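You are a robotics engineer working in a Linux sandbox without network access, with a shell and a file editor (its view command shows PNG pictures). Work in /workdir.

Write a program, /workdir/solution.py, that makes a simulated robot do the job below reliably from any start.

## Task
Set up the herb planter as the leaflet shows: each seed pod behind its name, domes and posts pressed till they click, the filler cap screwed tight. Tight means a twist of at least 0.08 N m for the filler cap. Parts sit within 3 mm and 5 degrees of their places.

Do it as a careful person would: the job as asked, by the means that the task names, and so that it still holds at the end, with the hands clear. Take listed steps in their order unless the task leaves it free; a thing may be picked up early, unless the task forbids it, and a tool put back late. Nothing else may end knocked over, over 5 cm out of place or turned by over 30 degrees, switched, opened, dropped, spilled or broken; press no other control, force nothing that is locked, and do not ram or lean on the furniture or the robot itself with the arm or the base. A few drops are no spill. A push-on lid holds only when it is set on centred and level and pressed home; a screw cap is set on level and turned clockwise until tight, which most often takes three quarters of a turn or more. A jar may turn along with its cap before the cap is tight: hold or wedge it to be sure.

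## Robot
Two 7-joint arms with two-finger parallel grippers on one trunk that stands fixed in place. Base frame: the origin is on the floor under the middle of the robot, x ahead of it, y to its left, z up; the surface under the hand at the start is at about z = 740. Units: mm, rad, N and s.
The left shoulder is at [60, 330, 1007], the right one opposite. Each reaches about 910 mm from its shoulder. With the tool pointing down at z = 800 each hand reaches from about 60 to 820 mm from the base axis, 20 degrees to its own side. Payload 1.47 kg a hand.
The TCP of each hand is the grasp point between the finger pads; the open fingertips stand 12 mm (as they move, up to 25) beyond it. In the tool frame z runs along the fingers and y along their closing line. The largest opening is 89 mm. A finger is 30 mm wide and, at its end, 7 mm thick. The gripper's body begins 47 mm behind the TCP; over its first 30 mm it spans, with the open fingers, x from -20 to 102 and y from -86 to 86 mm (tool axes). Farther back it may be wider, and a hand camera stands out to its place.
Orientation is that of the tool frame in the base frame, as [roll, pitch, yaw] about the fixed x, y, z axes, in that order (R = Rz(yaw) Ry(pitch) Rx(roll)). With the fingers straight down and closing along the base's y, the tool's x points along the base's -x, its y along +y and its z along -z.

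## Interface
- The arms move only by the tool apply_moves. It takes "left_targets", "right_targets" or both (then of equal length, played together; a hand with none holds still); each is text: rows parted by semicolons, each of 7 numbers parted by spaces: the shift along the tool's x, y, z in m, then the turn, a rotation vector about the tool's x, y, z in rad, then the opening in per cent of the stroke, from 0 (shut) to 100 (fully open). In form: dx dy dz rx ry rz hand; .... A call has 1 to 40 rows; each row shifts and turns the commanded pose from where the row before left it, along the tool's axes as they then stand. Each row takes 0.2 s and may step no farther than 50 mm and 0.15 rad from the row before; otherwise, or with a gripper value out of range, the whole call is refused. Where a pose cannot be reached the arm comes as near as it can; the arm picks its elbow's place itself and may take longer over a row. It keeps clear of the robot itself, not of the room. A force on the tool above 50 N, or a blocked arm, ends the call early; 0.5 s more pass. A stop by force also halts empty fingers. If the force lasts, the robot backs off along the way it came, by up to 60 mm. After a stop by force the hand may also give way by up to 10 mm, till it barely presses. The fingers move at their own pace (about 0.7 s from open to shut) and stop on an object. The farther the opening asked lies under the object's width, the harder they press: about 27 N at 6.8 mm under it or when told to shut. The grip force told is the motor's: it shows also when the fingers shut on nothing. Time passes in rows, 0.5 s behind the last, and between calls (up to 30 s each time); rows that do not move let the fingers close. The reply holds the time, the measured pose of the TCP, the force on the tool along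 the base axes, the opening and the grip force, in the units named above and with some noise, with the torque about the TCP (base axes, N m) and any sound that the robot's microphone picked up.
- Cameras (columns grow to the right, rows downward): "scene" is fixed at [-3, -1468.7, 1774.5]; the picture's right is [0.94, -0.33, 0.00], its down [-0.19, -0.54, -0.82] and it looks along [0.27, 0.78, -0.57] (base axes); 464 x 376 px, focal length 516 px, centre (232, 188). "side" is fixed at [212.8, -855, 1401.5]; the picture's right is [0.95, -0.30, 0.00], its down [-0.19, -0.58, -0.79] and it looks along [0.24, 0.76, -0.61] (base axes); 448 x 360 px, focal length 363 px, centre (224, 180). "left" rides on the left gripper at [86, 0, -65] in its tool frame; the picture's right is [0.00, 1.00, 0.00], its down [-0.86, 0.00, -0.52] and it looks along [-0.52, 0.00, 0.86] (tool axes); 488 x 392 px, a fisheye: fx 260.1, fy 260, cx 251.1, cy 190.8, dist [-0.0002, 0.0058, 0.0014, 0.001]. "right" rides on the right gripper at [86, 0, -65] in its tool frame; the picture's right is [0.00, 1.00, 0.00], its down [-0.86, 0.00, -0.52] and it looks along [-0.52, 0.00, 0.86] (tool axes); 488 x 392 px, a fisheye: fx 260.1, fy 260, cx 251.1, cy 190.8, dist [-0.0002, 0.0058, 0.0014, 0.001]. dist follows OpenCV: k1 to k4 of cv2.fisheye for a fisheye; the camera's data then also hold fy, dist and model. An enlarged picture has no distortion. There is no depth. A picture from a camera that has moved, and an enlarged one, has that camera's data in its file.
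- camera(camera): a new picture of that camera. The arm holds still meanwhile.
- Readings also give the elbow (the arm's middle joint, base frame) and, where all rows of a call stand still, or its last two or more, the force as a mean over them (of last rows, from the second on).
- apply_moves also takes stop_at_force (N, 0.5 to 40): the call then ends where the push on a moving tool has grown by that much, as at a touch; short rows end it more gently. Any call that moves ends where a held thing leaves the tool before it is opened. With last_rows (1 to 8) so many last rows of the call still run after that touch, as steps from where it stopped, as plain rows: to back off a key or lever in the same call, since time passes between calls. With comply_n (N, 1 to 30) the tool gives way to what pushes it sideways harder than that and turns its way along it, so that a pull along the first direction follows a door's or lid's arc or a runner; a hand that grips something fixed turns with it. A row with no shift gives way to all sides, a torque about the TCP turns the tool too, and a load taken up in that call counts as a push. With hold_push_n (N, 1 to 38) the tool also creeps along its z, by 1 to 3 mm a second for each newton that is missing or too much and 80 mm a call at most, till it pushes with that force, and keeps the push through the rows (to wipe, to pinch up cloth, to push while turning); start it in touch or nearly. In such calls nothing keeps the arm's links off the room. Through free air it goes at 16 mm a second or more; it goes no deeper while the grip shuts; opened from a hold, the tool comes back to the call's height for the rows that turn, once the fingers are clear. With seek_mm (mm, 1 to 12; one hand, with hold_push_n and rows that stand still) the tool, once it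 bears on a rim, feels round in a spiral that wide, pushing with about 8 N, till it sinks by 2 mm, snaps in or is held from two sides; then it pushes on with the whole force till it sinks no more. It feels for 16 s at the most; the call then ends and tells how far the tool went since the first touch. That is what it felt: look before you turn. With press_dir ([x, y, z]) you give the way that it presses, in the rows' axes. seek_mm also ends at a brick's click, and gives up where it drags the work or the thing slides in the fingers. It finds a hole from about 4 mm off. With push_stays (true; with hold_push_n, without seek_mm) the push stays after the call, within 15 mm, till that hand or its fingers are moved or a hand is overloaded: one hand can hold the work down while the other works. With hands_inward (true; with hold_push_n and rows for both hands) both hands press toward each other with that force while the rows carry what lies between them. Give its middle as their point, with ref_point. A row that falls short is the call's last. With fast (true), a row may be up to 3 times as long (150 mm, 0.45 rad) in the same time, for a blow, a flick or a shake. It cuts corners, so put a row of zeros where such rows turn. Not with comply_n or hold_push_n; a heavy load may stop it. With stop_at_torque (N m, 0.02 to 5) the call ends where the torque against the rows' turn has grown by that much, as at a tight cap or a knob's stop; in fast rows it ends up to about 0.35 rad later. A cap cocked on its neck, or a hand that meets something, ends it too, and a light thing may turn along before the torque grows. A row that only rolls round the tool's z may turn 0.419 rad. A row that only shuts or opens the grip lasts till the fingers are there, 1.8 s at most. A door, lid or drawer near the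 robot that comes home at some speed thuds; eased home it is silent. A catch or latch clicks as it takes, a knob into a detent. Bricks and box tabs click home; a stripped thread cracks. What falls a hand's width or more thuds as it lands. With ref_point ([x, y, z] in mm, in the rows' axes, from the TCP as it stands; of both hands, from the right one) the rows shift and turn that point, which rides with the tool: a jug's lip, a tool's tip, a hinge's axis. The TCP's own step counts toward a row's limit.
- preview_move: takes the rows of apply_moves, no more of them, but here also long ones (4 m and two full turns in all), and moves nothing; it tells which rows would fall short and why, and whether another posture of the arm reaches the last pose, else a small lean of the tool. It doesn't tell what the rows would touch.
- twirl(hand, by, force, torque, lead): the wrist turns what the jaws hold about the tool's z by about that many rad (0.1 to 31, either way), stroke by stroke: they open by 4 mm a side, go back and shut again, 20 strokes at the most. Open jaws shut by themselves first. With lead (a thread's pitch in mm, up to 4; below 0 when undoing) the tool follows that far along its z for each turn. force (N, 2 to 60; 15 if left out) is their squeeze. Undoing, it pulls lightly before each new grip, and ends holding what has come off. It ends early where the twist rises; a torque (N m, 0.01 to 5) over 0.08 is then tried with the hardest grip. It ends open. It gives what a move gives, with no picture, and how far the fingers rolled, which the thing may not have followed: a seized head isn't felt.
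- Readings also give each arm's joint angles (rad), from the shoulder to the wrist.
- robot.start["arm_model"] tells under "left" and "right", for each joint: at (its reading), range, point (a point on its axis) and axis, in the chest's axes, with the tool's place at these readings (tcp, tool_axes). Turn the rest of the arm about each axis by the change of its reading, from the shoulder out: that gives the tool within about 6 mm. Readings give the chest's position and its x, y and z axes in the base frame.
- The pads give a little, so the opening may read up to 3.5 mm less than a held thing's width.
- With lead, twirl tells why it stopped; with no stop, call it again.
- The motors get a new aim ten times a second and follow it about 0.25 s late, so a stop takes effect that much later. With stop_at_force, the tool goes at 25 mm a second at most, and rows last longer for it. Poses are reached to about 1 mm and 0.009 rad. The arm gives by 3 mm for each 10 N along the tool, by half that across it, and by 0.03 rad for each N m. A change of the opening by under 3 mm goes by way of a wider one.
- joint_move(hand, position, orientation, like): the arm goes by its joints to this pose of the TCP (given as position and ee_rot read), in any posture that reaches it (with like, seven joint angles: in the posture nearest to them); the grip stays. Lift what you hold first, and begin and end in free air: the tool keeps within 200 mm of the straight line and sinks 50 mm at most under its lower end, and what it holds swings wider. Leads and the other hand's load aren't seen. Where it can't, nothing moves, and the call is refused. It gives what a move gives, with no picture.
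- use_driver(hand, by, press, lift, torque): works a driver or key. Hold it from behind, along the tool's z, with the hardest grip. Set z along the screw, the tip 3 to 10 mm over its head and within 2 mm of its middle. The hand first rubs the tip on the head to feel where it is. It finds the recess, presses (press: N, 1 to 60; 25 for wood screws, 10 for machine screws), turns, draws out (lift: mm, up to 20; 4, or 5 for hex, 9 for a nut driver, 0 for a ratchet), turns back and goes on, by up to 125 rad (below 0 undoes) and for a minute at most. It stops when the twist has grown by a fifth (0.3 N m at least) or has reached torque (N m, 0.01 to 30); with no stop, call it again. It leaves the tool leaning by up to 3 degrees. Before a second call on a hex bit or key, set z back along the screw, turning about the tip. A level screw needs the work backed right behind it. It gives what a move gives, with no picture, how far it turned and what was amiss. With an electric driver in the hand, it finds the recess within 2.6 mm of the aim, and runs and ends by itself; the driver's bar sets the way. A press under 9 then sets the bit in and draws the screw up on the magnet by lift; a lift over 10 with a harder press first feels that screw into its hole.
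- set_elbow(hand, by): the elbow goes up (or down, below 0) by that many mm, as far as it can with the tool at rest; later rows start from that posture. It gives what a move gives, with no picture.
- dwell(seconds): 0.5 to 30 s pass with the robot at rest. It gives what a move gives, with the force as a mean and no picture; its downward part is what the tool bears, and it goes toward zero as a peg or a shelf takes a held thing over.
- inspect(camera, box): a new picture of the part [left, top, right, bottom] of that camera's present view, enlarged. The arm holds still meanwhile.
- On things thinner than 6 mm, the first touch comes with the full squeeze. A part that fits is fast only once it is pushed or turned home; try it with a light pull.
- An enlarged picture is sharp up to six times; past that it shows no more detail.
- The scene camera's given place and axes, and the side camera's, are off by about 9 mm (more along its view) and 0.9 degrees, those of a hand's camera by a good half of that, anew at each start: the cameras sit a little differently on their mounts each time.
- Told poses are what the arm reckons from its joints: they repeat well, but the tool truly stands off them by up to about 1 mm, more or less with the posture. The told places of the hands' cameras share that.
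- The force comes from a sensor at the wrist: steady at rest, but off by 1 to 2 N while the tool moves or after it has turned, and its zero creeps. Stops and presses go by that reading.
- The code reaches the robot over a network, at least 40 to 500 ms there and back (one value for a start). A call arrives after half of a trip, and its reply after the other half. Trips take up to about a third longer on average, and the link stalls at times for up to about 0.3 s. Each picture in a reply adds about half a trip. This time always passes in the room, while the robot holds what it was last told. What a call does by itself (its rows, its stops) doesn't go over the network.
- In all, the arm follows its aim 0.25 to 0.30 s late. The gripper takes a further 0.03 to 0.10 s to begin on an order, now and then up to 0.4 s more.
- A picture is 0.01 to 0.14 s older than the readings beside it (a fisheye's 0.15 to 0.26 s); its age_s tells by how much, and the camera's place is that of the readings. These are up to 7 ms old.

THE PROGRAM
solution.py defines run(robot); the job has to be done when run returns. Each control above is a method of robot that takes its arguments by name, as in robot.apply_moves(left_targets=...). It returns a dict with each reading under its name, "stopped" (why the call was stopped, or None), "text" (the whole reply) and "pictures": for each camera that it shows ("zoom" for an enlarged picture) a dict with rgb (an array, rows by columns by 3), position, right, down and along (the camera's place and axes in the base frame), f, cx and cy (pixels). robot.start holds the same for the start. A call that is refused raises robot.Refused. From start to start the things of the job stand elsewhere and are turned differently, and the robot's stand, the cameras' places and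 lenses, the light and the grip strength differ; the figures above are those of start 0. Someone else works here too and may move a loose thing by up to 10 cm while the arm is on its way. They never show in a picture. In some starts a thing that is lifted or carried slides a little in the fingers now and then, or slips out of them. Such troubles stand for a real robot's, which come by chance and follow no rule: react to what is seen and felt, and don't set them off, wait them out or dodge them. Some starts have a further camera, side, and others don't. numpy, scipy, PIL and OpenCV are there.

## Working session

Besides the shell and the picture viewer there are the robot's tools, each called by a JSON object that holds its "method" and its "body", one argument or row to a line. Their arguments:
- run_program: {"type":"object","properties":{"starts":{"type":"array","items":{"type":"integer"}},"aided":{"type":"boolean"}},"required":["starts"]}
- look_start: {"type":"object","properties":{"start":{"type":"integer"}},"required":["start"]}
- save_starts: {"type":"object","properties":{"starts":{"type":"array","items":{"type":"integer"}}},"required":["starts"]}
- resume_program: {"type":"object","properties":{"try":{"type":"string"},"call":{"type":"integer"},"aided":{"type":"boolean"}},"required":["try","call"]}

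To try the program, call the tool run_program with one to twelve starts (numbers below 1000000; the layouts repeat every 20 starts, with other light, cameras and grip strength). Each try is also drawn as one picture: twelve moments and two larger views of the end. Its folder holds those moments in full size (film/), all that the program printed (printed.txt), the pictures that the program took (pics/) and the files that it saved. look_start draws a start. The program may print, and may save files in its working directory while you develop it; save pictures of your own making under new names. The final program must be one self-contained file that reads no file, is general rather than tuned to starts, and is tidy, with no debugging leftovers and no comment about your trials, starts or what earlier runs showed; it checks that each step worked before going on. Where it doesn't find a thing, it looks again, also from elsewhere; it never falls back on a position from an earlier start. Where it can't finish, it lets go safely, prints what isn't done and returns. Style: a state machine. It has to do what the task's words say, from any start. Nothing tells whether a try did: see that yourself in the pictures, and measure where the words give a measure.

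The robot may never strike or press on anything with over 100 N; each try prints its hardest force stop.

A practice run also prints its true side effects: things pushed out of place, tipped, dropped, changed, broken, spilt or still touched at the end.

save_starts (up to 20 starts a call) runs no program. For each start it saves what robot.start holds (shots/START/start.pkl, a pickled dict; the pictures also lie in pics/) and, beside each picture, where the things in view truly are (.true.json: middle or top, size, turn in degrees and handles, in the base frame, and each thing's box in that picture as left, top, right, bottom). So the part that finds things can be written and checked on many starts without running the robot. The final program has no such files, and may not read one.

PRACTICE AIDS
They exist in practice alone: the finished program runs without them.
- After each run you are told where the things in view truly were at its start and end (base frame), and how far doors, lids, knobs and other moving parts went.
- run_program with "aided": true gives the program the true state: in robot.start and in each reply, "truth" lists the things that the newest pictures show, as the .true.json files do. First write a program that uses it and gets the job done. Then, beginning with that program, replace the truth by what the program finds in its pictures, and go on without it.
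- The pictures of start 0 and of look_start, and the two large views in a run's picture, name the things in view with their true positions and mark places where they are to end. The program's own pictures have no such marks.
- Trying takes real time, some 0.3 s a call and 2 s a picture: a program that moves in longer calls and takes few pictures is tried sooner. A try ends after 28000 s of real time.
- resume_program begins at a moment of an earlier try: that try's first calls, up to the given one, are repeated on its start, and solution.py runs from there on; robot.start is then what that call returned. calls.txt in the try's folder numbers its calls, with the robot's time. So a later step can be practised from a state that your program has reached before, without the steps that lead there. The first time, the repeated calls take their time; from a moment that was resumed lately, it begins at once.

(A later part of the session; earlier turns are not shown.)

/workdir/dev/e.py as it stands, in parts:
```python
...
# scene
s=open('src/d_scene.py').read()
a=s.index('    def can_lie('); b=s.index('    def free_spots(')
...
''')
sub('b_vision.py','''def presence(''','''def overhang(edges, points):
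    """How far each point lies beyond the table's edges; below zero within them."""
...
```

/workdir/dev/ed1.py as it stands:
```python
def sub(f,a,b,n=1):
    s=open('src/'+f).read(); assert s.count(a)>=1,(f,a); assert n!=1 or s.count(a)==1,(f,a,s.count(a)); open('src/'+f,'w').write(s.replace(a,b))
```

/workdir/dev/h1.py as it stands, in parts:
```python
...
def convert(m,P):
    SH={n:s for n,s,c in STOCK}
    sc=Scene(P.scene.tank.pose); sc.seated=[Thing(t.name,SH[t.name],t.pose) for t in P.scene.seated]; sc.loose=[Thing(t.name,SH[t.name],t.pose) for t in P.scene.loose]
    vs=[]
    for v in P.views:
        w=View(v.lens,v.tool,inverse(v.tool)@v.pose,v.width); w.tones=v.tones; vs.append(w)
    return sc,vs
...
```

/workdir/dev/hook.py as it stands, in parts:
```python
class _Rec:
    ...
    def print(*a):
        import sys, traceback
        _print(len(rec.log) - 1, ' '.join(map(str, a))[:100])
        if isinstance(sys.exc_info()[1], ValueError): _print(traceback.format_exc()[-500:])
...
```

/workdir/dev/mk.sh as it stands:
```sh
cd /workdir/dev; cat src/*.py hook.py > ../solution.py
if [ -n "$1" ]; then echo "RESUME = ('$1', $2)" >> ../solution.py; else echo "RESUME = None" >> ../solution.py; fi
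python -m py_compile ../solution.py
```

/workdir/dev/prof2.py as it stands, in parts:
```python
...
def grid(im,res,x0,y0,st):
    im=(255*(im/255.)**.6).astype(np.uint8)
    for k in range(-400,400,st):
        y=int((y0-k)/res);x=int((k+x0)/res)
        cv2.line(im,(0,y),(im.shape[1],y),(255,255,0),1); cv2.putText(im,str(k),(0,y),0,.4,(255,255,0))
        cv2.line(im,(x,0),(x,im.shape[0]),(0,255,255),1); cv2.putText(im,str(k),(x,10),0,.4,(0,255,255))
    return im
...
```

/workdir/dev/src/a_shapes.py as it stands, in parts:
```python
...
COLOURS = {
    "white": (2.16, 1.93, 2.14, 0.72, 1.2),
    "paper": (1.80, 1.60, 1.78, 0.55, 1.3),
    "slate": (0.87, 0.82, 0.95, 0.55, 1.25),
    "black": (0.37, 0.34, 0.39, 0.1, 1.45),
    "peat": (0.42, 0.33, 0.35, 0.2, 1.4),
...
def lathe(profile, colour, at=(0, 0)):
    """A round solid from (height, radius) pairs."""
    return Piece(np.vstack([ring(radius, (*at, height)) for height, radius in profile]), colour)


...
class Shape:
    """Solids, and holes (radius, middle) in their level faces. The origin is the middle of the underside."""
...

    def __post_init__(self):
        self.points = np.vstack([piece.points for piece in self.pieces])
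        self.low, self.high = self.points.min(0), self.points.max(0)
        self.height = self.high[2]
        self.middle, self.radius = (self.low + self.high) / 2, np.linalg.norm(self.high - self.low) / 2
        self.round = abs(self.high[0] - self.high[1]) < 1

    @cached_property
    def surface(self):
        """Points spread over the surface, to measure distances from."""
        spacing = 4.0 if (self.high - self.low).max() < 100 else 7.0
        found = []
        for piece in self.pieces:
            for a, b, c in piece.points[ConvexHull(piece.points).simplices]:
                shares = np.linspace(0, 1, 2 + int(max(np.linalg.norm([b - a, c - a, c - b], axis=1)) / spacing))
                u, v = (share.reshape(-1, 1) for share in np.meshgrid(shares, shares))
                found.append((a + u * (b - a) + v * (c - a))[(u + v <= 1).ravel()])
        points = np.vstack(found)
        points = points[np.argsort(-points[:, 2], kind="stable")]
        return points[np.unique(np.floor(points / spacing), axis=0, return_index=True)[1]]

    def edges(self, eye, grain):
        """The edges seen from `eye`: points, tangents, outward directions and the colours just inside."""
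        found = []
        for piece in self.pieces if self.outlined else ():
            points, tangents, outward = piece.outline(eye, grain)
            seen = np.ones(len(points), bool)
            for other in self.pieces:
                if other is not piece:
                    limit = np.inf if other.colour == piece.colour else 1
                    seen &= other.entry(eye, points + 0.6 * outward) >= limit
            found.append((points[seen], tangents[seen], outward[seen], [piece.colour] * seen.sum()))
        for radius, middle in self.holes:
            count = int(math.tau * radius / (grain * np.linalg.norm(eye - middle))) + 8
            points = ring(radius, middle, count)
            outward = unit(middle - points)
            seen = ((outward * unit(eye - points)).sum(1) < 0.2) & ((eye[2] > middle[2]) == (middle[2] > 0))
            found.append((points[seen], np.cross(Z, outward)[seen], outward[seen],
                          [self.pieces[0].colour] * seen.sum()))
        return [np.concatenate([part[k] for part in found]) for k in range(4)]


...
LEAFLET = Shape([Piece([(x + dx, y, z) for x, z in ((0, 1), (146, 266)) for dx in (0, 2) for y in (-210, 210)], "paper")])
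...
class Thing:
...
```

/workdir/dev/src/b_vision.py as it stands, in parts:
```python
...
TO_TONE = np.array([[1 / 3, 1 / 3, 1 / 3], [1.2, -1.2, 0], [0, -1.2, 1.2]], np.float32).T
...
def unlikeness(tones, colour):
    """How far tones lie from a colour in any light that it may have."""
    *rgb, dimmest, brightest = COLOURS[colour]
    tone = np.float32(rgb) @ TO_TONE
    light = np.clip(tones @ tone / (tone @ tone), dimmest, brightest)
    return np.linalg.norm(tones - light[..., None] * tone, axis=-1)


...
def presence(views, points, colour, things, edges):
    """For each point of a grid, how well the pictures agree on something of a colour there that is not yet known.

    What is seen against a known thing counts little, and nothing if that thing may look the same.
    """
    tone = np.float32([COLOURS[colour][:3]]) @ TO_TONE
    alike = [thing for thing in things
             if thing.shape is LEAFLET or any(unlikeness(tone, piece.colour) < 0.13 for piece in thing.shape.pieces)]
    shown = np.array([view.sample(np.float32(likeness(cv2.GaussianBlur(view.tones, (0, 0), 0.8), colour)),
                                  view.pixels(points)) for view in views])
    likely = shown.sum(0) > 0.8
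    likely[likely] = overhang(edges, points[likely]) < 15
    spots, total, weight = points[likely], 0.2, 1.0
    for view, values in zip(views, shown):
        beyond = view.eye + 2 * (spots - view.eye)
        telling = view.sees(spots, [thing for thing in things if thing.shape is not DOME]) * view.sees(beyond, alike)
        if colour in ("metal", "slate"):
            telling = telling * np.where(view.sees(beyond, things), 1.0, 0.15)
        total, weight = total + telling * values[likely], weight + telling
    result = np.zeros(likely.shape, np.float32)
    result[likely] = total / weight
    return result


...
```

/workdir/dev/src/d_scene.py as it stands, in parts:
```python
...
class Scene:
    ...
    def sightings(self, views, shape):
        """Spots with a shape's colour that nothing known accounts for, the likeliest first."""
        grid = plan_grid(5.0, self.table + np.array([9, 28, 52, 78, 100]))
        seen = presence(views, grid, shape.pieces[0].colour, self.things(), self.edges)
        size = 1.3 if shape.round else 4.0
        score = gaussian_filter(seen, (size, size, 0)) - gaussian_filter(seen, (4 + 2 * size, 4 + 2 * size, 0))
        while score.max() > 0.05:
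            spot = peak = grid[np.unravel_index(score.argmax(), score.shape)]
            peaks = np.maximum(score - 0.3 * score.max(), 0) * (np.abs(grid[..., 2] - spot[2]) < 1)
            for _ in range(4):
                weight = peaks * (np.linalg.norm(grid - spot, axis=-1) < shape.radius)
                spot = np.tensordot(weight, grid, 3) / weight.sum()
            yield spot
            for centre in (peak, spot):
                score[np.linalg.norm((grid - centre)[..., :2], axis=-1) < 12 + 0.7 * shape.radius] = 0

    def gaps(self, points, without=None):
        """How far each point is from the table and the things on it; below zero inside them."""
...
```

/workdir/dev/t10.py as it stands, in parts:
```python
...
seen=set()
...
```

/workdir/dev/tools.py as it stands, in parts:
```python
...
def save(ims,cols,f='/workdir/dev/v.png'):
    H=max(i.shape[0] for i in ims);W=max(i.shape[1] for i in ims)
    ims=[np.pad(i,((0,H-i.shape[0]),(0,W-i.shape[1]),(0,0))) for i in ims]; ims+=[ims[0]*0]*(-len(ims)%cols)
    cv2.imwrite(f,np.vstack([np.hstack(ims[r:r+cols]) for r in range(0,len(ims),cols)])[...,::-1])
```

```bash
cd /workdir; cat > solution.py <<'EOF'
RESUME_ONLY = open('/workdir/dev/mk.sh').read()
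def run(robot):
    def show(t, r): print(t, r['right_position'], r['right_ft_force'], r['right_gripper_width'], r.get('fingers rolled'), r.get('strokes'), (r['stopped'] or '')[-30:])
    show('start', robot.start)
    show('open', robot.apply_moves(right_targets='0 0 0 0 0 0 49; 0 0 0 0 0 0 49'))
    show('shut', robot.apply_moves(right_targets='0 0 0 0 0 0 0; 0 0 0 0 0 0 0'))
    for k in range(2):
        show('twirl', robot.twirl(hand='right', by=20, force=15, torque=0.13, lead=2.5))
EOF
```

```text
(no output)
```

{"method": "resume_program", "body": {
  "try": "020_start48",
  "call": 42
}}

```text
start 48: the program ran to its end; ended at 177 s after 4 calls; force stops 0; side effects: none; picture: runs/023_start48/film.png
truly, at the start (base frame, mm): planter tank middle [435.0, -5.0, 775.0], turned -83.0 degrees; planting deck middle [280.0, 29.0, 748.0], turned -92.0 degrees; net pot middle [472.0, 401.0, 767.0], turned 32.0 degrees; basil seed pod middle [575.0, -274.0, 772.0], turned -94.0 degrees; net pot middle [521.0, 272.0, 767.0], turned 35.0 degrees; sage seed pod middle [472.0, -257.0, 772.0], turned -60.0 degrees; net pot middle [415.0, 300.0, 767.0], turned 149.0 degrees; thyme seed pod middle [562.0, -365.0, 772.0], turned 12.0 degrees; net pot middle [328.0, 300.0, 767.0], turned -88.0 degrees; mint seed pod middle [495.0, -324.0, 772.0], turned -101.0 degrees; net pot middle [337.0, 400.0, 767.0], turned 71.0 degrees; chives seed pod middle [507.0, -377.0, 772.0], turned -92.0 degrees; lamp bar middle [565.0, -51.0, 750.0], turned -94.0 degrees; grow dome middle [284.0, -179.0, 755.0], turned 68.0 degrees; grow dome middle [322.0, -306.0, 755.0], turned -69.0 degrees; grow dome middle [338.0, -435.0, 755.0], turned -84.0 degrees
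truly, at the end (base frame, mm): planter tank middle [435.0, -5.0, 775.0], turned -83.0 degrees; planting deck middle [280.0, 29.0, 748.0], turned -92.0 degrees; net pot middle [472.0, 401.0, 767.0], turned 32.0 degrees; basil seed pod middle [575.0, -274.0, 772.0], turned -94.0 degrees; net pot middle [521.0, 272.0, 767.0], turned 35.0 degrees; sage seed pod middle [472.0, -257.0, 772.0], turned -60.0 degrees; net pot middle [415.0, 300.0, 767.0], turned 149.0 degrees; thyme seed pod middle [562.0, -365.0, 772.0], turned 12.0 degrees; net pot middle [328.0, 300.0, 767.0], turned -88.0 degrees; mint seed pod middle [495.0, -324.0, 772.0], turned -101.0 degrees; net pot middle [337.0, 400.0, 767.0], turned 71.0 degrees; chives seed pod middle [507.0, -377.0, 772.0], turned -92.0 degrees; lamp bar middle [565.0, -51.0, 750.0], turned -94.0 degrees; grow dome middle [284.0, -179.0, 755.0], turned 68.0 degrees; grow dome middle [322.0, -306.0, 755.0], turned -69.0 degrees; grow dome middle [338.0, -435.0, 755.0], turned -84.0 degrees
start [482.5, -115.1, 836.0] [0.0, -0.6, -5.1] 34.0 None None , as far along as the tool got
open [482.7, -115.1, 836.1] [0.1, 0.0, -0.1] 43.9 None None 
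shut [482.7, -115.0, 836.1] [0.1, 0.2, 0.1] 34.0 None None 
twirl [482.7, -115.1, 831.0] [0.0, -0.2, -0.3] 50.5 12.444 7 t rose to the torque asked for
twirl [482.8, -115.0, 831.0] [0.1, 0.1, -0.3] 50.5 0.017 2 t rose to the torque asked for
```

{"method": "resume_program", "body": {
  "try": "020_start59",
  "call": 42
}}

```text
start 59: the program ran to its end; ended at 178 s after 4 calls; force stops 0; side effects: none; picture: runs/024_start59/film.png
truly, at the start (base frame, mm): planter tank middle [481.0, 34.0, 775.0], turned -95.0 degrees; planting deck middle [320.0, 6.0, 748.0], turned -90.0 degrees; net pot middle [361.0, 398.0, 767.0], turned -94.0 degrees; basil seed pod middle [597.0, -230.0, 772.0], turned -107.0 degrees; net pot middle [592.0, 442.0, 767.0], turned 160.0 degrees; sage seed pod middle [483.0, -213.0, 772.0], turned -100.0 degrees; net pot middle [343.0, 278.0, 767.0], turned 52.0 degrees; thyme seed pod middle [738.0, -273.0, 772.0], turned 148.0 degrees; net pot middle [680.0, 305.0, 767.0], turned -101.0 degrees; mint seed pod middle [537.0, -211.0, 772.0], turned -107.0 degrees; net pot middle [454.0, 350.0, 767.0], turned -67.0 degrees; chives seed pod middle [638.0, -280.0, 772.0], turned -81.0 degrees; lamp bar middle [625.0, 21.0, 750.0], turned -97.0 degrees; grow dome middle [334.0, -208.0, 755.0], turned 173.0 degrees; grow dome middle [319.0, -282.0, 755.0], turned -74.0 degrees; grow dome middle [402.0, -432.0, 755.0], turned -24.0 degrees
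truly, at the end (base frame, mm): planter tank middle [481.0, 35.0, 775.0], turned -96.0 degrees; planting deck middle [320.0, 6.0, 748.0], turned -90.0 degrees; net pot middle [361.0, 398.0, 767.0], turned -94.0 degrees; basil seed pod middle [597.0, -230.0, 772.0], turned -107.0 degrees; net pot middle [592.0, 442.0, 767.0], turned 160.0 degrees; sage seed pod middle [483.0, -213.0, 772.0], turned -100.0 degrees; net pot middle [343.0, 278.0, 767.0], turned 52.0 degrees; thyme seed pod middle [738.0, -273.0, 772.0], turned 148.0 degrees; net pot middle [680.0, 305.0, 767.0], turned -101.0 degrees; mint seed pod middle [537.0, -211.0, 772.0], turned -107.0 degrees; net pot middle [454.0, 350.0, 767.0], turned -67.0 degrees; chives seed pod middle [638.0, -280.0, 772.0], turned -81.0 degrees; lamp bar middle [625.0, 21.0, 750.0], turned -97.0 degrees; grow dome middle [334.0, -208.0, 755.0], turned 173.0 degrees; grow dome middle [319.0, -282.0, 755.0], turned -74.0 degrees; grow dome middle [402.0, -432.0, 755.0], turned -24.0 degrees
start [505.3, -83.4, 834.0] [0.7, 0.6, -2.9] 34.0 None None , as far along as the tool got
open [505.5, -83.0, 836.2] [0.1, 0.3, 0.3] 43.9 None None 
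shut [505.5, -82.7, 836.3] [0.5, 0.3, 0.3] 34.0 None None 
twirl [504.1, -82.2, 831.2] [0.3, 0.2, 0.4] 50.4 12.601 7 t rose to the torque asked for
twirl [503.9, -82.4, 830.8] [0.4, 0.3, 0.3] 50.8 0.017 2 t rose to the torque asked for
```

```bash
cd /workdir; cp dev/final_020.py solution.py; sed -n 44,75p runs/020_start55/calls.txt | tr '\n' ';'; ls runs/020_start55/pics/*.png | sed -n 17,40p | xargs -n1 basename | tr '\n' ' '; cat dev/ed1.py; cat dev/replay.py; cat dev/ds.py; cat dev/t10.py; cat dev/t11.py
```

```text
44 173.2 s twirl;45 174.6 s apply_moves;46 176.7 s apply_moves;47 176.9 s inspect;48 181.0 s apply_moves;49 185.7 s apply_moves;50 186.0 s camera;51 189.5 s apply_moves;52 190.7 s apply_moves;53 192.6 s apply_moves;54 194.3 s dwell;55 196.1 s dwell;56 197.6 s apply_moves;57 201.1 s apply_moves;58 203.8 s apply_moves;59 204.1 s camera;60 208.3 s apply_moves;61 208.6 s camera;62 211.4 s apply_moves;63 211.7 s camera;64 215.3 s apply_moves;65 215.6 s camera;66 218.4 s apply_moves;67 220.0 s joint_move;68 223.8 s apply_moves;69 224.2 s camera;70 228.4 s apply_moves;71 228.7 s camera;72 231.5 s apply_moves;73 231.8 s camera;74 235.4 s apply_moves;75 235.7 s camera;037_left.png 042_zoom.png 052_zoom.png 053_zoom.png 060_zoom.png 064_left.png 074_left.png 077_left.png 079_left.png 081_left.png 086_right.png 088_right.png 090_right.png 093_right.png 096_right.png 104_right.png 106_right.png 108_right.png 110_right.png 115_left.png 117_left.png 119_left.png 122_left.png 125_right.png def sub(f,a,b,n=1):
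    s=open('src/'+f).read(); assert s.count(a)>=1,(f,a); assert n!=1 or s.count(a)==1,(f,a,s.count(a)); open('src/'+f,'w').write(s.replace(a,b))
from tools import *
import types,os
class End(Exception): pass
def rundir(key): return sorted(glob.glob(f'/workdir/runs/*{key}*'))[-1] if not os.path.isdir(f'/workdir/runs/{key}') else f'/workdir/runs/{key}'
class Fake:
    class Refused(Exception): pass
    def __init__(s,key,upto=None):
        s.dir=rundir(key); s.log=pickle.load(open(s.dir+'/log.pkl','rb')); s.start=s.log[0][2]; s.k=0; s.upto=upto or len(s.log)-1
    def __getattr__(s,name):
        def f(**k):
            if s.k>=s.upto: raise End()
            s.k+=1; n,a,r=s.log[s.k]
            if n!=name: print('MISMATCH at',s.k,n,name); raise End()
            if isinstance(r,str): raise s.Refused(r)
            return r
        return f
def module(key,current=False):
    if current: return main
    src=open(rundir(key)+'/solution.py').read().split('class _Rec')[0]
    m=types.ModuleType('sol'); sys.modules['sol']=m; exec(compile(src,rundir(key)+'/solution.py','exec'),m.__dict__); return m
def replay(key,upto=None,current=False,patch=None):
    m=module(key,current); R=Fake(key,upto); fits=[]; views=[]
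    fo=m.fit_outline
    def spy(V,shape,guess,fr,blockers=(),**kw):
        f=fo(V,shape,guess,fr,blockers,**kw); fits.append(dict(k=R.k,views=V,shape=shape,guess=guess,fr=fr,fit=f,blockers=[m.Thing(b.name,b.shape,b.pose.copy()) for b in blockers],who=[sys._getframe(d).f_code.co_name for d in (1,2,3)])); return f
    vw=m.Arm.view
    if not patch or getattr(patch,'spy',False): m.fit_outline=spy
    def spyv(self,*a,**k):
        v=vw(self,*a,**k); v.k=R.k; (views.append(v) if m.fit_outline is spy else None); return v
    m.Arm.view=spyv
    P=m.Planter(R)
    if patch: patch(m,R,P)
    try: P.run()
    except End: pass
    m.fit_outline=fo; m.Arm.view=vw
    return m,R,P,fits,views
def shapename(m,sh):
    for n,v in m.__dict__.items():
        if v is sh: return n
    for n,v in m.PODS.items():
        if v is sh: return n
    return '?'
def showfit(m,F,scale=2,crop=True,view=0):
    v=F['views'][view]; f=F['fit']; sh=F['shape']
    im=cv2.resize(v.lens['rgb'],None,fx=scale,fy=scale,interpolation=cv2.INTER_CUBIC); im=np.uint8(255*(im/255.)**.7)
    e=m.Edges(v,sh.edges(place(inverse(f.pose),v.eye),3/v.focal[0]),f.pose,3,F['blockers'])
    if len(e.points)>=8:
        o,w=e.nearest(1.5)
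        for p,oo,ww in zip(e.pixels,o,w): cv2.circle(im,tuple(np.int32((p+.5)*scale*4-2)),4,(0,255,0) if ww>.25 and abs(oo)<1 else (255,0,255),-1,cv2.LINE_AA,2)
        if crop:
            lo=np.maximum(np.int32((e.pixels.min(0)-20)*scale),0); hi=np.int32((e.pixels.max(0)+20)*scale); im=im[lo[1]:hi[1],lo[0]:hi[0]].copy()
    cv2.putText(im,'%d %s %.2f'%(F['k'],who(F),f.quality),(3,14),0,.45,(255,255,0),1,cv2.LINE_AA)
    return im
def who(F): return F['who'][0] if F['who'][0] not in('fit','<genexpr>') else F['who'][1]
def delta(F):
    f=F['fit']; g=F['guess']; c=F['shape'].middle
    return 'd',(place(f.pose,c)-place(g,c)).round(1),'r',(1000*(g[:3,:3]@turn_between(g,f.pose))).round(0)
def listfits(m,fits,k0=0,k1=1e9,names=None):
    for i,F in enumerate(fits):
        if k0<=F['k']<=k1 and (not names or who(F) in names): f=F['fit']; print('k',F['k'],who(F),shapename(m,F['shape']),'q %.2f n %d'%(f.quality,f.count),*delta(F))
def cached(key,upto=None):
    import io,contextlib
    fn=rundir(key)+'/fits.pkl'; m=module(key)
    if os.path.exists(fn):
        d=pickle.load(open(fn,'rb'))
        for F in d: F['shape']=getattr(m,F['sn']) if F['sn'] not in m.PODS else m.PODS[F['sn']]
        return m,d
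    with contextlib.redirect_stdout(io.StringIO()): m,R,P,fits,views=replay(key)
    for F in fits: F['sn']=shapename(m,F['shape'])
    pickle.dump(fits,open(fn,'wb')); return m,fits
# ds.py RUN... : snapshots of every hunt, and fits.pkl
from replay import *
import io,contextlib
def pv(v): return (v.lens,v.tool,v.pose.copy(),v.width,np.float16(v.tones))
def snap(key):
    key,upto=(key.split(":")+[0])[:2]; upto=int(upto) or None
    H=[]
    def patch(m,R,P):
        hunt=m.Planter.hunt; ident=m.Scene.identify
        def truth():
            out={}
            for j in range(max(R.k-18,0),R.k+1):
                r=R.log[j][2]
                if isinstance(r,dict):
                    for t in r.get('truth',[]): out[(t['name'],tuple(round(c/6) for c in t['centre']))]=t
            return list(out.values())
        def state(sc): return dict(tank=sc.tank.pose.copy(),edges=sc.edges,seated=[(t.name,t.pose.copy()) for t in sc.seated],loose=[(t.name,t.pose.copy()) for t in sc.loose])
        def hunt_(self):
            miss=[(n,c) for n,s,c in self.scene.missing()]
            if miss: H.append(dict(run=key,k=R.k,miss=miss,views=[pv(v) for v in self.views],truth=truth(),close=[],**state(self.scene)))
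            return hunt(self)
        hunt_.__name__='hunt'
        def ident_(self,views,name,shape,spot,guesses=()):
            st=state(self); th=ident(self,views,name,shape,spot,guesses)
            if H: H[-1]['close'].append(dict(k=R.k,name=name,spot=spot,views=[pv(v) for v in views],found=th and th.pose.copy(),**st))
            return th
        m.Planter.hunt=hunt_; m.Scene.identify=ident_
    with contextlib.redirect_stdout(io.StringIO()): m,R,P,fits,views=replay(key,upto,patch=patch)
    for F in fits: F['sn']=shapename(m,F['shape'])
    pickle.dump(H,open(rundir(key)+'/hunts.pkl','wb')); print(key,R.k,len(H))
SHN={n:s for n,s,c in STOCK}; SHN.update({'spare '+n:s for n,s,c in STOCK})
def scene(h):
    sc=Scene.__new__(Scene); sc.tank=Thing('tank',TANK,h['tank']); sc.table=h['tank'][2,3]; sc.edges=h['edges']
    sc.seated=[Thing(n,SHN[n],p) for n,p in h['seated']]; sc.loose=[Thing(n,SHN[n],p) for n,p in h['loose']]
    vs=[]
    for lens,tool,pose,w,tones in h['views']: v=View(lens,tool,inverse(tool)@pose,w); v.tones=np.float32(tones); vs.append(v)
    return sc,vs
def hunts(pat):
    for f in sorted(glob.glob(f'/workdir/runs/{pat}/hunts.pkl')): yield from pickle.load(open(f,'rb'))
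if __name__=='__main__':
    for k in sys.argv[1:]: snap(k)
from ds import *
import time
seen=set()
for h in hunts(sys.argv[1]):
    sc,vs=scene(h)
    known=[place(p,SHN[n].middle) for n,p in h['seated']+h['loose']]
    lost=[(t['name'][:12],np.int32(t['centre']).tolist()) for t in h['truth'] if 'tank' not in t['name'] and min(np.linalg.norm(k-t['centre']) for k in known)>12]
    for n,c in h['miss']:
        if n in('leaflet','stand') or (len(sys.argv)>2 and sys.argv[2] not in n): continue
        if (h['run'],n,str(lost)) in seen and n!='post': continue
        seen.add((h['run'],n,str(lost)))
        sp=list(itertools.islice(sc.sightings(vs,SHN[n]),4))
        print(h['run'][-2:],h['k'],n,c,[l[1] for l in lost],'|',*[tuple(s.astype(int).tolist()) for s in sp])
from ds import *
import time
for h in hunts(sys.argv[1]):
    for c in h['close']:
        if c['found'] is None and len(sys.argv)<4: continue
        if len(sys.argv)>2 and sys.argv[2] not in c['name']: continue
        sc,vs=scene(c); shape=SHN[c['name']]; t=time.time(); th=sc.identify(vs,c['name'],shape,c['spot']); f=c['found']
        q=th and fit_outline(vs,shape,th.pose,tumbling(shape,th.pose,0),sc.blockers()).quality
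        print(h['run'][-2:],c['k'],c['name'],'old',f is not None and (place(f,shape.middle).round(),round(tilt(f),2)),'new',th and (th.middle.round(),round(tilt(th.pose),2),round(q,2)),'%.0fs'%(time.time()-t),flush=True)
```

```bash
cd /workdir; python - <<'EOF'
from PIL import Image
d='runs/020_start55/pics/'
ims=[Image.open(d+n).convert('RGB') for n in ('064_left.png','074_left.png','077_left.png')]
W=Image.new('RGB',(488*3,392))
for i,im in enumerate(ims): W.paste(im,(488*i,0))
W.save('dev/v.png')
EOF
sed -n 88,104p runs/020_start55/calls.txt | tr '\n' ';'
```

```text
88 271.6 s camera;89 275.2 s apply_moves;90 275.5 s camera;91 278.9 s apply_moves;92 281.0 s joint_move;93 284.9 s apply_moves;94 285.2 s camera;95 289.4 s apply_moves;96 289.7 s camera;97 292.5 s apply_moves;98 292.8 s camera;99 296.4 s apply_moves;100 296.7 s camera;101 304.3 s apply_moves;102 308.4 s apply_moves;103 308.7 s camera;104 312.2 s apply_moves;
```

View /workdir/dev/v.png

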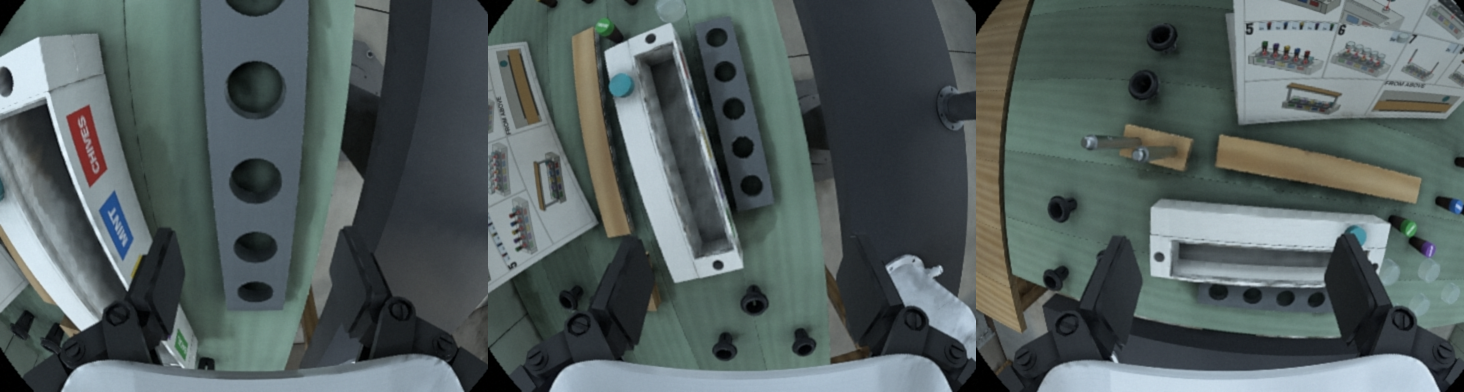

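```bash
cd /workdir/dev; export OMP_NUM_THREADS=1; cat tools.py | head -40; timeout 550 python t10.py '019_start4[0457]' pot
```

```text
import sys, pickle, json, glob, importlib, numpy as np, cv2
src=''.join(open(f).read() for f in sorted(glob.glob('/workdir/dev/src/*.py')))
open('/workdir/dev/main.py','w').write(src)
sys.path.insert(0,'/workdir/dev')
from main import *
import main
np.set_printoptions(suppress=True,linewidth=200,precision=2)
def toolpose(r,h):
    T=np.eye(4);T[:3,:3]=Rotation.from_euler('xyz',r[h+'_ee_rot']).as_matrix();T[:3,3]=r[h+'_position'];return T
def campose(c):
    T=np.eye(4);T[:3,:3]=Rotation.from_matrix(np.array([c['right'],c['down'],c['along']]).T).as_matrix();T[:3,3]=c['position'];return T
def tabcol(v):
    g=np.stack(np.meshgrid(np.arange(300,700,12.),np.arange(-550,450,12.),[740.]),-1).reshape(-1,3)
    g=g[v.sees(g)]; c=v.sample(v.rgb,v.pixels(g)[None])[0]
    green=c[:,1]/(c[:,0]+c[:,2]+10); lo,hi=np.percentile(green,[50,90])
    return np.median(c[(green>=lo)&(green<=hi)],0)
def draw(v,items,scale=2,img=None):
    im=cv2.resize(v.lens['rgb'],None,fx=scale,fy=scale,interpolation=cv2.INTER_CUBIC) if img is None else img
    for shape,pose,label in items:
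        e=shape.edges(place(inverse(pose),v.eye),3/v.focal[0]); px=v.pixels(place(pose,e[0]))
        for p in px[v.contains(px)]: cv2.circle(im,tuple(np.int32((p+.5)*scale*4-2)),2,(255,0,255),-1,cv2.LINE_AA,2)
        c=(v.pixels(pose[:3,3])*scale).astype(int); cv2.putText(im,label,tuple(c),0,.45,(255,255,0),1,cv2.LINE_AA)
    return im
def save(ims,cols,f='/workdir/dev/v.png'):
    H=max(i.shape[0] for i in ims);W=max(i.shape[1] for i in ims)
    ims=[np.pad(i,((0,H-i.shape[0]),(0,W-i.shape[1]),(0,0))) for i in ims]; ims+=[ims[0]*0]*(-len(ims)%cols)
    cv2.imwrite(f,np.vstack([np.hstack(ims[r:r+cols]) for r in range(0,len(ims),cols)])[...,::-1])
40 82 net pot 1 [[451, 14, 826]] | (282, -234, 819) (284, -32, 841) (283, 169, 841) (953, -225, 793)
40 171 net pot 2 [[448, 15, 826], [321, -25, 767]] | (311, -25, 750) (283, 192, 819) (283, -246, 819) (278, -66, 819)
40 251 net pot 1 [[535, 95, 767]] | (542, 92, 769) (281, -232, 819) (283, -30, 841) (283, 170, 841)
44 84 net pot 1 [[177, 3, 64]] | (330, -97, 840) (605, 18, 749) (608, -60, 749) (330, 151, 840)
44 158 net pot 2 [[177, 3, 64], [512, -12, 825]] | (327, -76, 840) (326, -135, 840) (607, -22, 749) (604, 40, 749)
45 82 net pot 1 [[544, -17, 825]] | (380, -65, 840) (380, -5, 840) (380, 169, 840) (892, -659, 768)
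45 204 net pot 2 [[542, -9, 833], [444, 107, 758]] | (449, 107, 768) (378, -47, 840) (541, -11, 840) (689, -22, 749)
45 292 net pot 1 [[217, 32, 73]] | (380, -65, 840) (383, 169, 840) (380, -4, 840) (798, 290, 749)
47 82 net pot 1 [[506, 32, 825]] | (331, -8, 840) (766, 207, 768) (601, 113, 768) (329, -240, 840)
47 172 net pot 2 [[495, 26, 825], [507, 78, 838]] | (330, -8, 840) (328, 46, 840) (328, -236, 840) (608, 56, 749)
```

```bash
cd /workdir/dev; export OMP_NUM_THREADS=1; python - <<'EOF'
from ed1 import sub
sub('a_shapes.py','''    def edges(self, eye, grain):
        """The edges seen''','''    @cached_property
    def shadows(self):
        """The holes, as dark discs."""
        return Shape([lathe([(z - 1, radius + 2), (z, radius + 2)], "black", (x, y)) for radius, (x, y, z) in self.holes])

    def edges(self, eye, grain):
        """The edges seen''')
sub('b_vision.py','''    alike = [thing for thing in things
             if thing.shape is LEAFLET or any(unlikeness(tone, piece.colour) < 0.13 for piece in thing.shape.pieces)]
''','''    holes = [Thing("holes", thing.shape.shadows, thing.pose) for thing in things if thing.shape.holes]
    alike = [thing for thing in (*things, *holes)
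             if thing.shape is LEAFLET or any(unlikeness(tone, piece.colour) < 0.1 for piece in thing.shape.pieces)]
''')
sub('d_scene.py','''        size = 1.3 if shape.round else 4.0
''','''        seen[seen > 0] *= self.gaps(grid[seen > 0]) < shape.radius + 5
        size = 1.3 if shape.round else 4.0
''')
EOF
python - <<'EOF'
from tools import *
for c in COLOURS:
    t=np.float32([COLOURS[c][:3]])@TO_TONE
    print(c,[(d,round(float(unlikeness(t,d)[0]),3)) for d in COLOURS if d!=c and unlikeness(t,d)<0.2])
EOF
timeout 550 python t10.py '019_start4[0457]' pot
```

```text
white [('paper', 0.015), ('metal', 0.046)]
paper [('white', 0.012), ('metal', 0.05)]
slate [('paper', 0.107), ('metal', 0.069)]
black [('slate', 0.12), ('peat', 0.078), ('finger', 0.018)]
peat [('slate', 0.152), ('black', 0.08), ('finger', 0.067)]
finger [('slate', 0.087), ('black', 0.02), ('peat', 0.072)]
wood []
metal [('paper', 0.031), ('slate', 0.083)]
clear []
teal []
basil []
sage []
thyme []
mint []
chives []
40 82 net pot 1 [[451, 14, 826]] | (447, 17, 819) (737, 262, 750) (275, -5, 769) (921, 173, 769)
40 171 net pot 2 [[448, 15, 826], [321, -25, 767]] | (311, -25, 750) (442, 19, 819) (736, 264, 750) (908, -656, 769)
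40 251 net pot 1 [[535, 95, 767]] | (542, 92, 769) (737, 261, 750) (921, 174, 769) (854, -656, 769)
44 84 net pot 1 [[177, 3, 64]] | (605, 18, 749) (608, -60, 749) (575, 146, 749) (883, -709, 768)
44 158 net pot 2 [[177, 3, 64], [512, -12, 825]] | (508, -13, 818) (607, -22, 749) (604, 40, 749) (608, -112, 749)
45 82 net pot 1 [[544, -17, 825]] | (541, -16, 818) (892, -659, 768) (797, 290, 749) (690, 7, 749)
45 204 net pot 2 [[542, -9, 833], [444, 107, 758]] | (449, 107, 768) (540, -7, 840) (689, -22, 749) (683, -96, 749)
45 292 net pot 1 [[217, 32, 73]] | (798, 290, 749) (693, 30, 749) (682, -112, 749) (539, 0, 818)
47 82 net pot 1 [[506, 32, 825]] | (504, 30, 818) (766, 207, 768) (601, 113, 768) (609, 35, 749)
47 172 net pot 2 [[495, 26, 825], [507, 78, 838]] | (494, 28, 818) (508, 90, 840) (608, 56, 749) (325, -4, 768)
```

```bash
cd /workdir/dev; cat t13.py t14.py; sed -n '/def way_out/,/def offered/p' src/e_plan.py | head -5
```

```text
# plans for the parts that the hunts found
from ds import *
import time
want=[a.split(':') for a in sys.argv[1:]]
for run,k,*shift in want:
    for h in hunts(run):
        for c in h['close']:
            if c['k']!=int(k): continue
            R=Fake(run); arms=[Arm(R,s) for s in HANDS]; sc,vs=scene(c); name=c['name']; pose=c['found']
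            if shift: name=shift[0]; pose=eval(shift[1])
            sc.loose=[t for t in sc.loose if not(shift and t.name==name and name!='post')]
            part=Thing(name,SHN[name],pose); sc.loose.append(part); pl=Planner(sc,arms)
            jobs=list_jobs(HERBS)
            for j in jobs: j.part=Thing(j.name,SHN[j.name],pl.seat(j))
            job=[j for j in jobs if j.name==name][0]
            t=time.time(); P=pl.takings(job,part); D=[p for p in pl.drags(job,part) if p.merit>-np.inf] if max([p.merit for p in P],default=-99)<-40 else []
            print(run,k,name,part.middle.round(),'%.0fs'%(time.time()-t))
            kinds={}
            for p in P+D:
                key=(p.arm.side,'drag' if p.drag is not None else 'aside' if p.aside else 'over' if p.next_grip is not None else 'direct')
                if key not in kinds or p.merit>kinds[key].merit: kinds[key]=p
            print('   ',*['%s %s %.0f %s;'%(*k,p.merit,'' if p.drag is None else p.drag.round()) for k,p in kinds.items()])
# t14.py NAME N: planner coverage for parts that lie anywhere between their place and their seat
from ds import *
import time,types,collections
name,N=sys.argv[1],int(sys.argv[2]); rng=np.random.default_rng(1); S=pickle.load(open('scenes.pkl','rb')); tally=collections.Counter()
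LIE={'deck':[0,0,np.pi,np.pi/2],'lamp bar':[0,0,np.pi,np.pi/2],'filler cap':[0,np.pi],'net pot':[0,1.33,1.33,np.pi],'sage pod':[0,1.49,1.49,np.pi],'dome':[0,np.pi,np.pi/2],'post':[np.pi/2]}[name]
for n in range(N):
    h=S[n%len(S)]; sc,_=scene(h); arms=[Arm(types.SimpleNamespace(start=h['start']),s) for s in HANDS]; pl=Planner(sc,arms); jobs=list_jobs(HERBS)
    first=[j for j in jobs if j.name==name]; job=first[rng.integers(len(first))]
    for j in jobs:
        j.part=Thing(j.name,SHN[j.name],pl.seat(j))
        if jobs.index(j)<jobs.index(job) and sc.named(j.name): sc.loose.remove(sc.named(j.name)[0]); sc.seated.append(j.part)
    part=sc.named(name)[0]; sc.loose.remove(part); src=part.middle; shape=part.shape
    for _ in range(500):
        lie=rng.choice(LIE); yaw=rng.uniform(-3.14,3.14) if shape.round else heading(part.pose)+rng.normal(0,.2)
        p=frame(src+rng.random()*(job.part.middle-src)+rng.normal(0,30 if shape.round else 15,3),Z*yaw)@frame(turn=Y*lie)@frame(-shape.middle)
        p=shifted(p,Z*(sc.table-place(p,shape.points)[:,2].min())); pts=place(p,shape.surface); pts=pts[pts[:,2]>sc.table+3]
        if sc.gaps(pts).min()>0 and overhang(sc.edges,place(p,shape.middle[None]))[0]<-10: break
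    part.pose=p; sc.loose.append(part); gap=sc.gaps(shifted(np.eye(4),Z*0)[:3,3]+pts[pts[:,2]>sc.table+8]+Z*0,part); 
    if len(sys.argv)>3 and n!=int(sys.argv[3]): continue
    t=time.time(); P=pl.takings(job,part)
    if max([q.merit for q in P],default=-999)<-90: P+=[q for q in pl.drags(job,part) if q.merit>-np.inf]
    b=max(P,key=lambda q:q.merit) if P else None
    key='none' if not b else 'drag' if b.drag is not None else 'aside' if b.aside else 'over' if b.next_grip is not None else 'direct'
    tally[round(lie,1),key]+=1
    if key=='none' or (b.merit<-60 and key!='drag'): print(n,h['run'][-2:],'lie %.1f'%lie,part.middle.round(),key,b and round(b.merit),'%.0fs'%(time.time()-t))
print(name,{'%s %s'%k:v for k,v in sorted(tally.items())})
    def way_out(self, job, part):
        """The shortest drag to a spot where a part can be taken. A part that would roll goes along its axis."""
        scene, pose, points = self.scene, part.pose, surface_points([part])
        core = points[points[:, 2] > points[:, 2].min() + 5]
        tightest = min(scene.gaps(core, part).min(), 0) - 2
```

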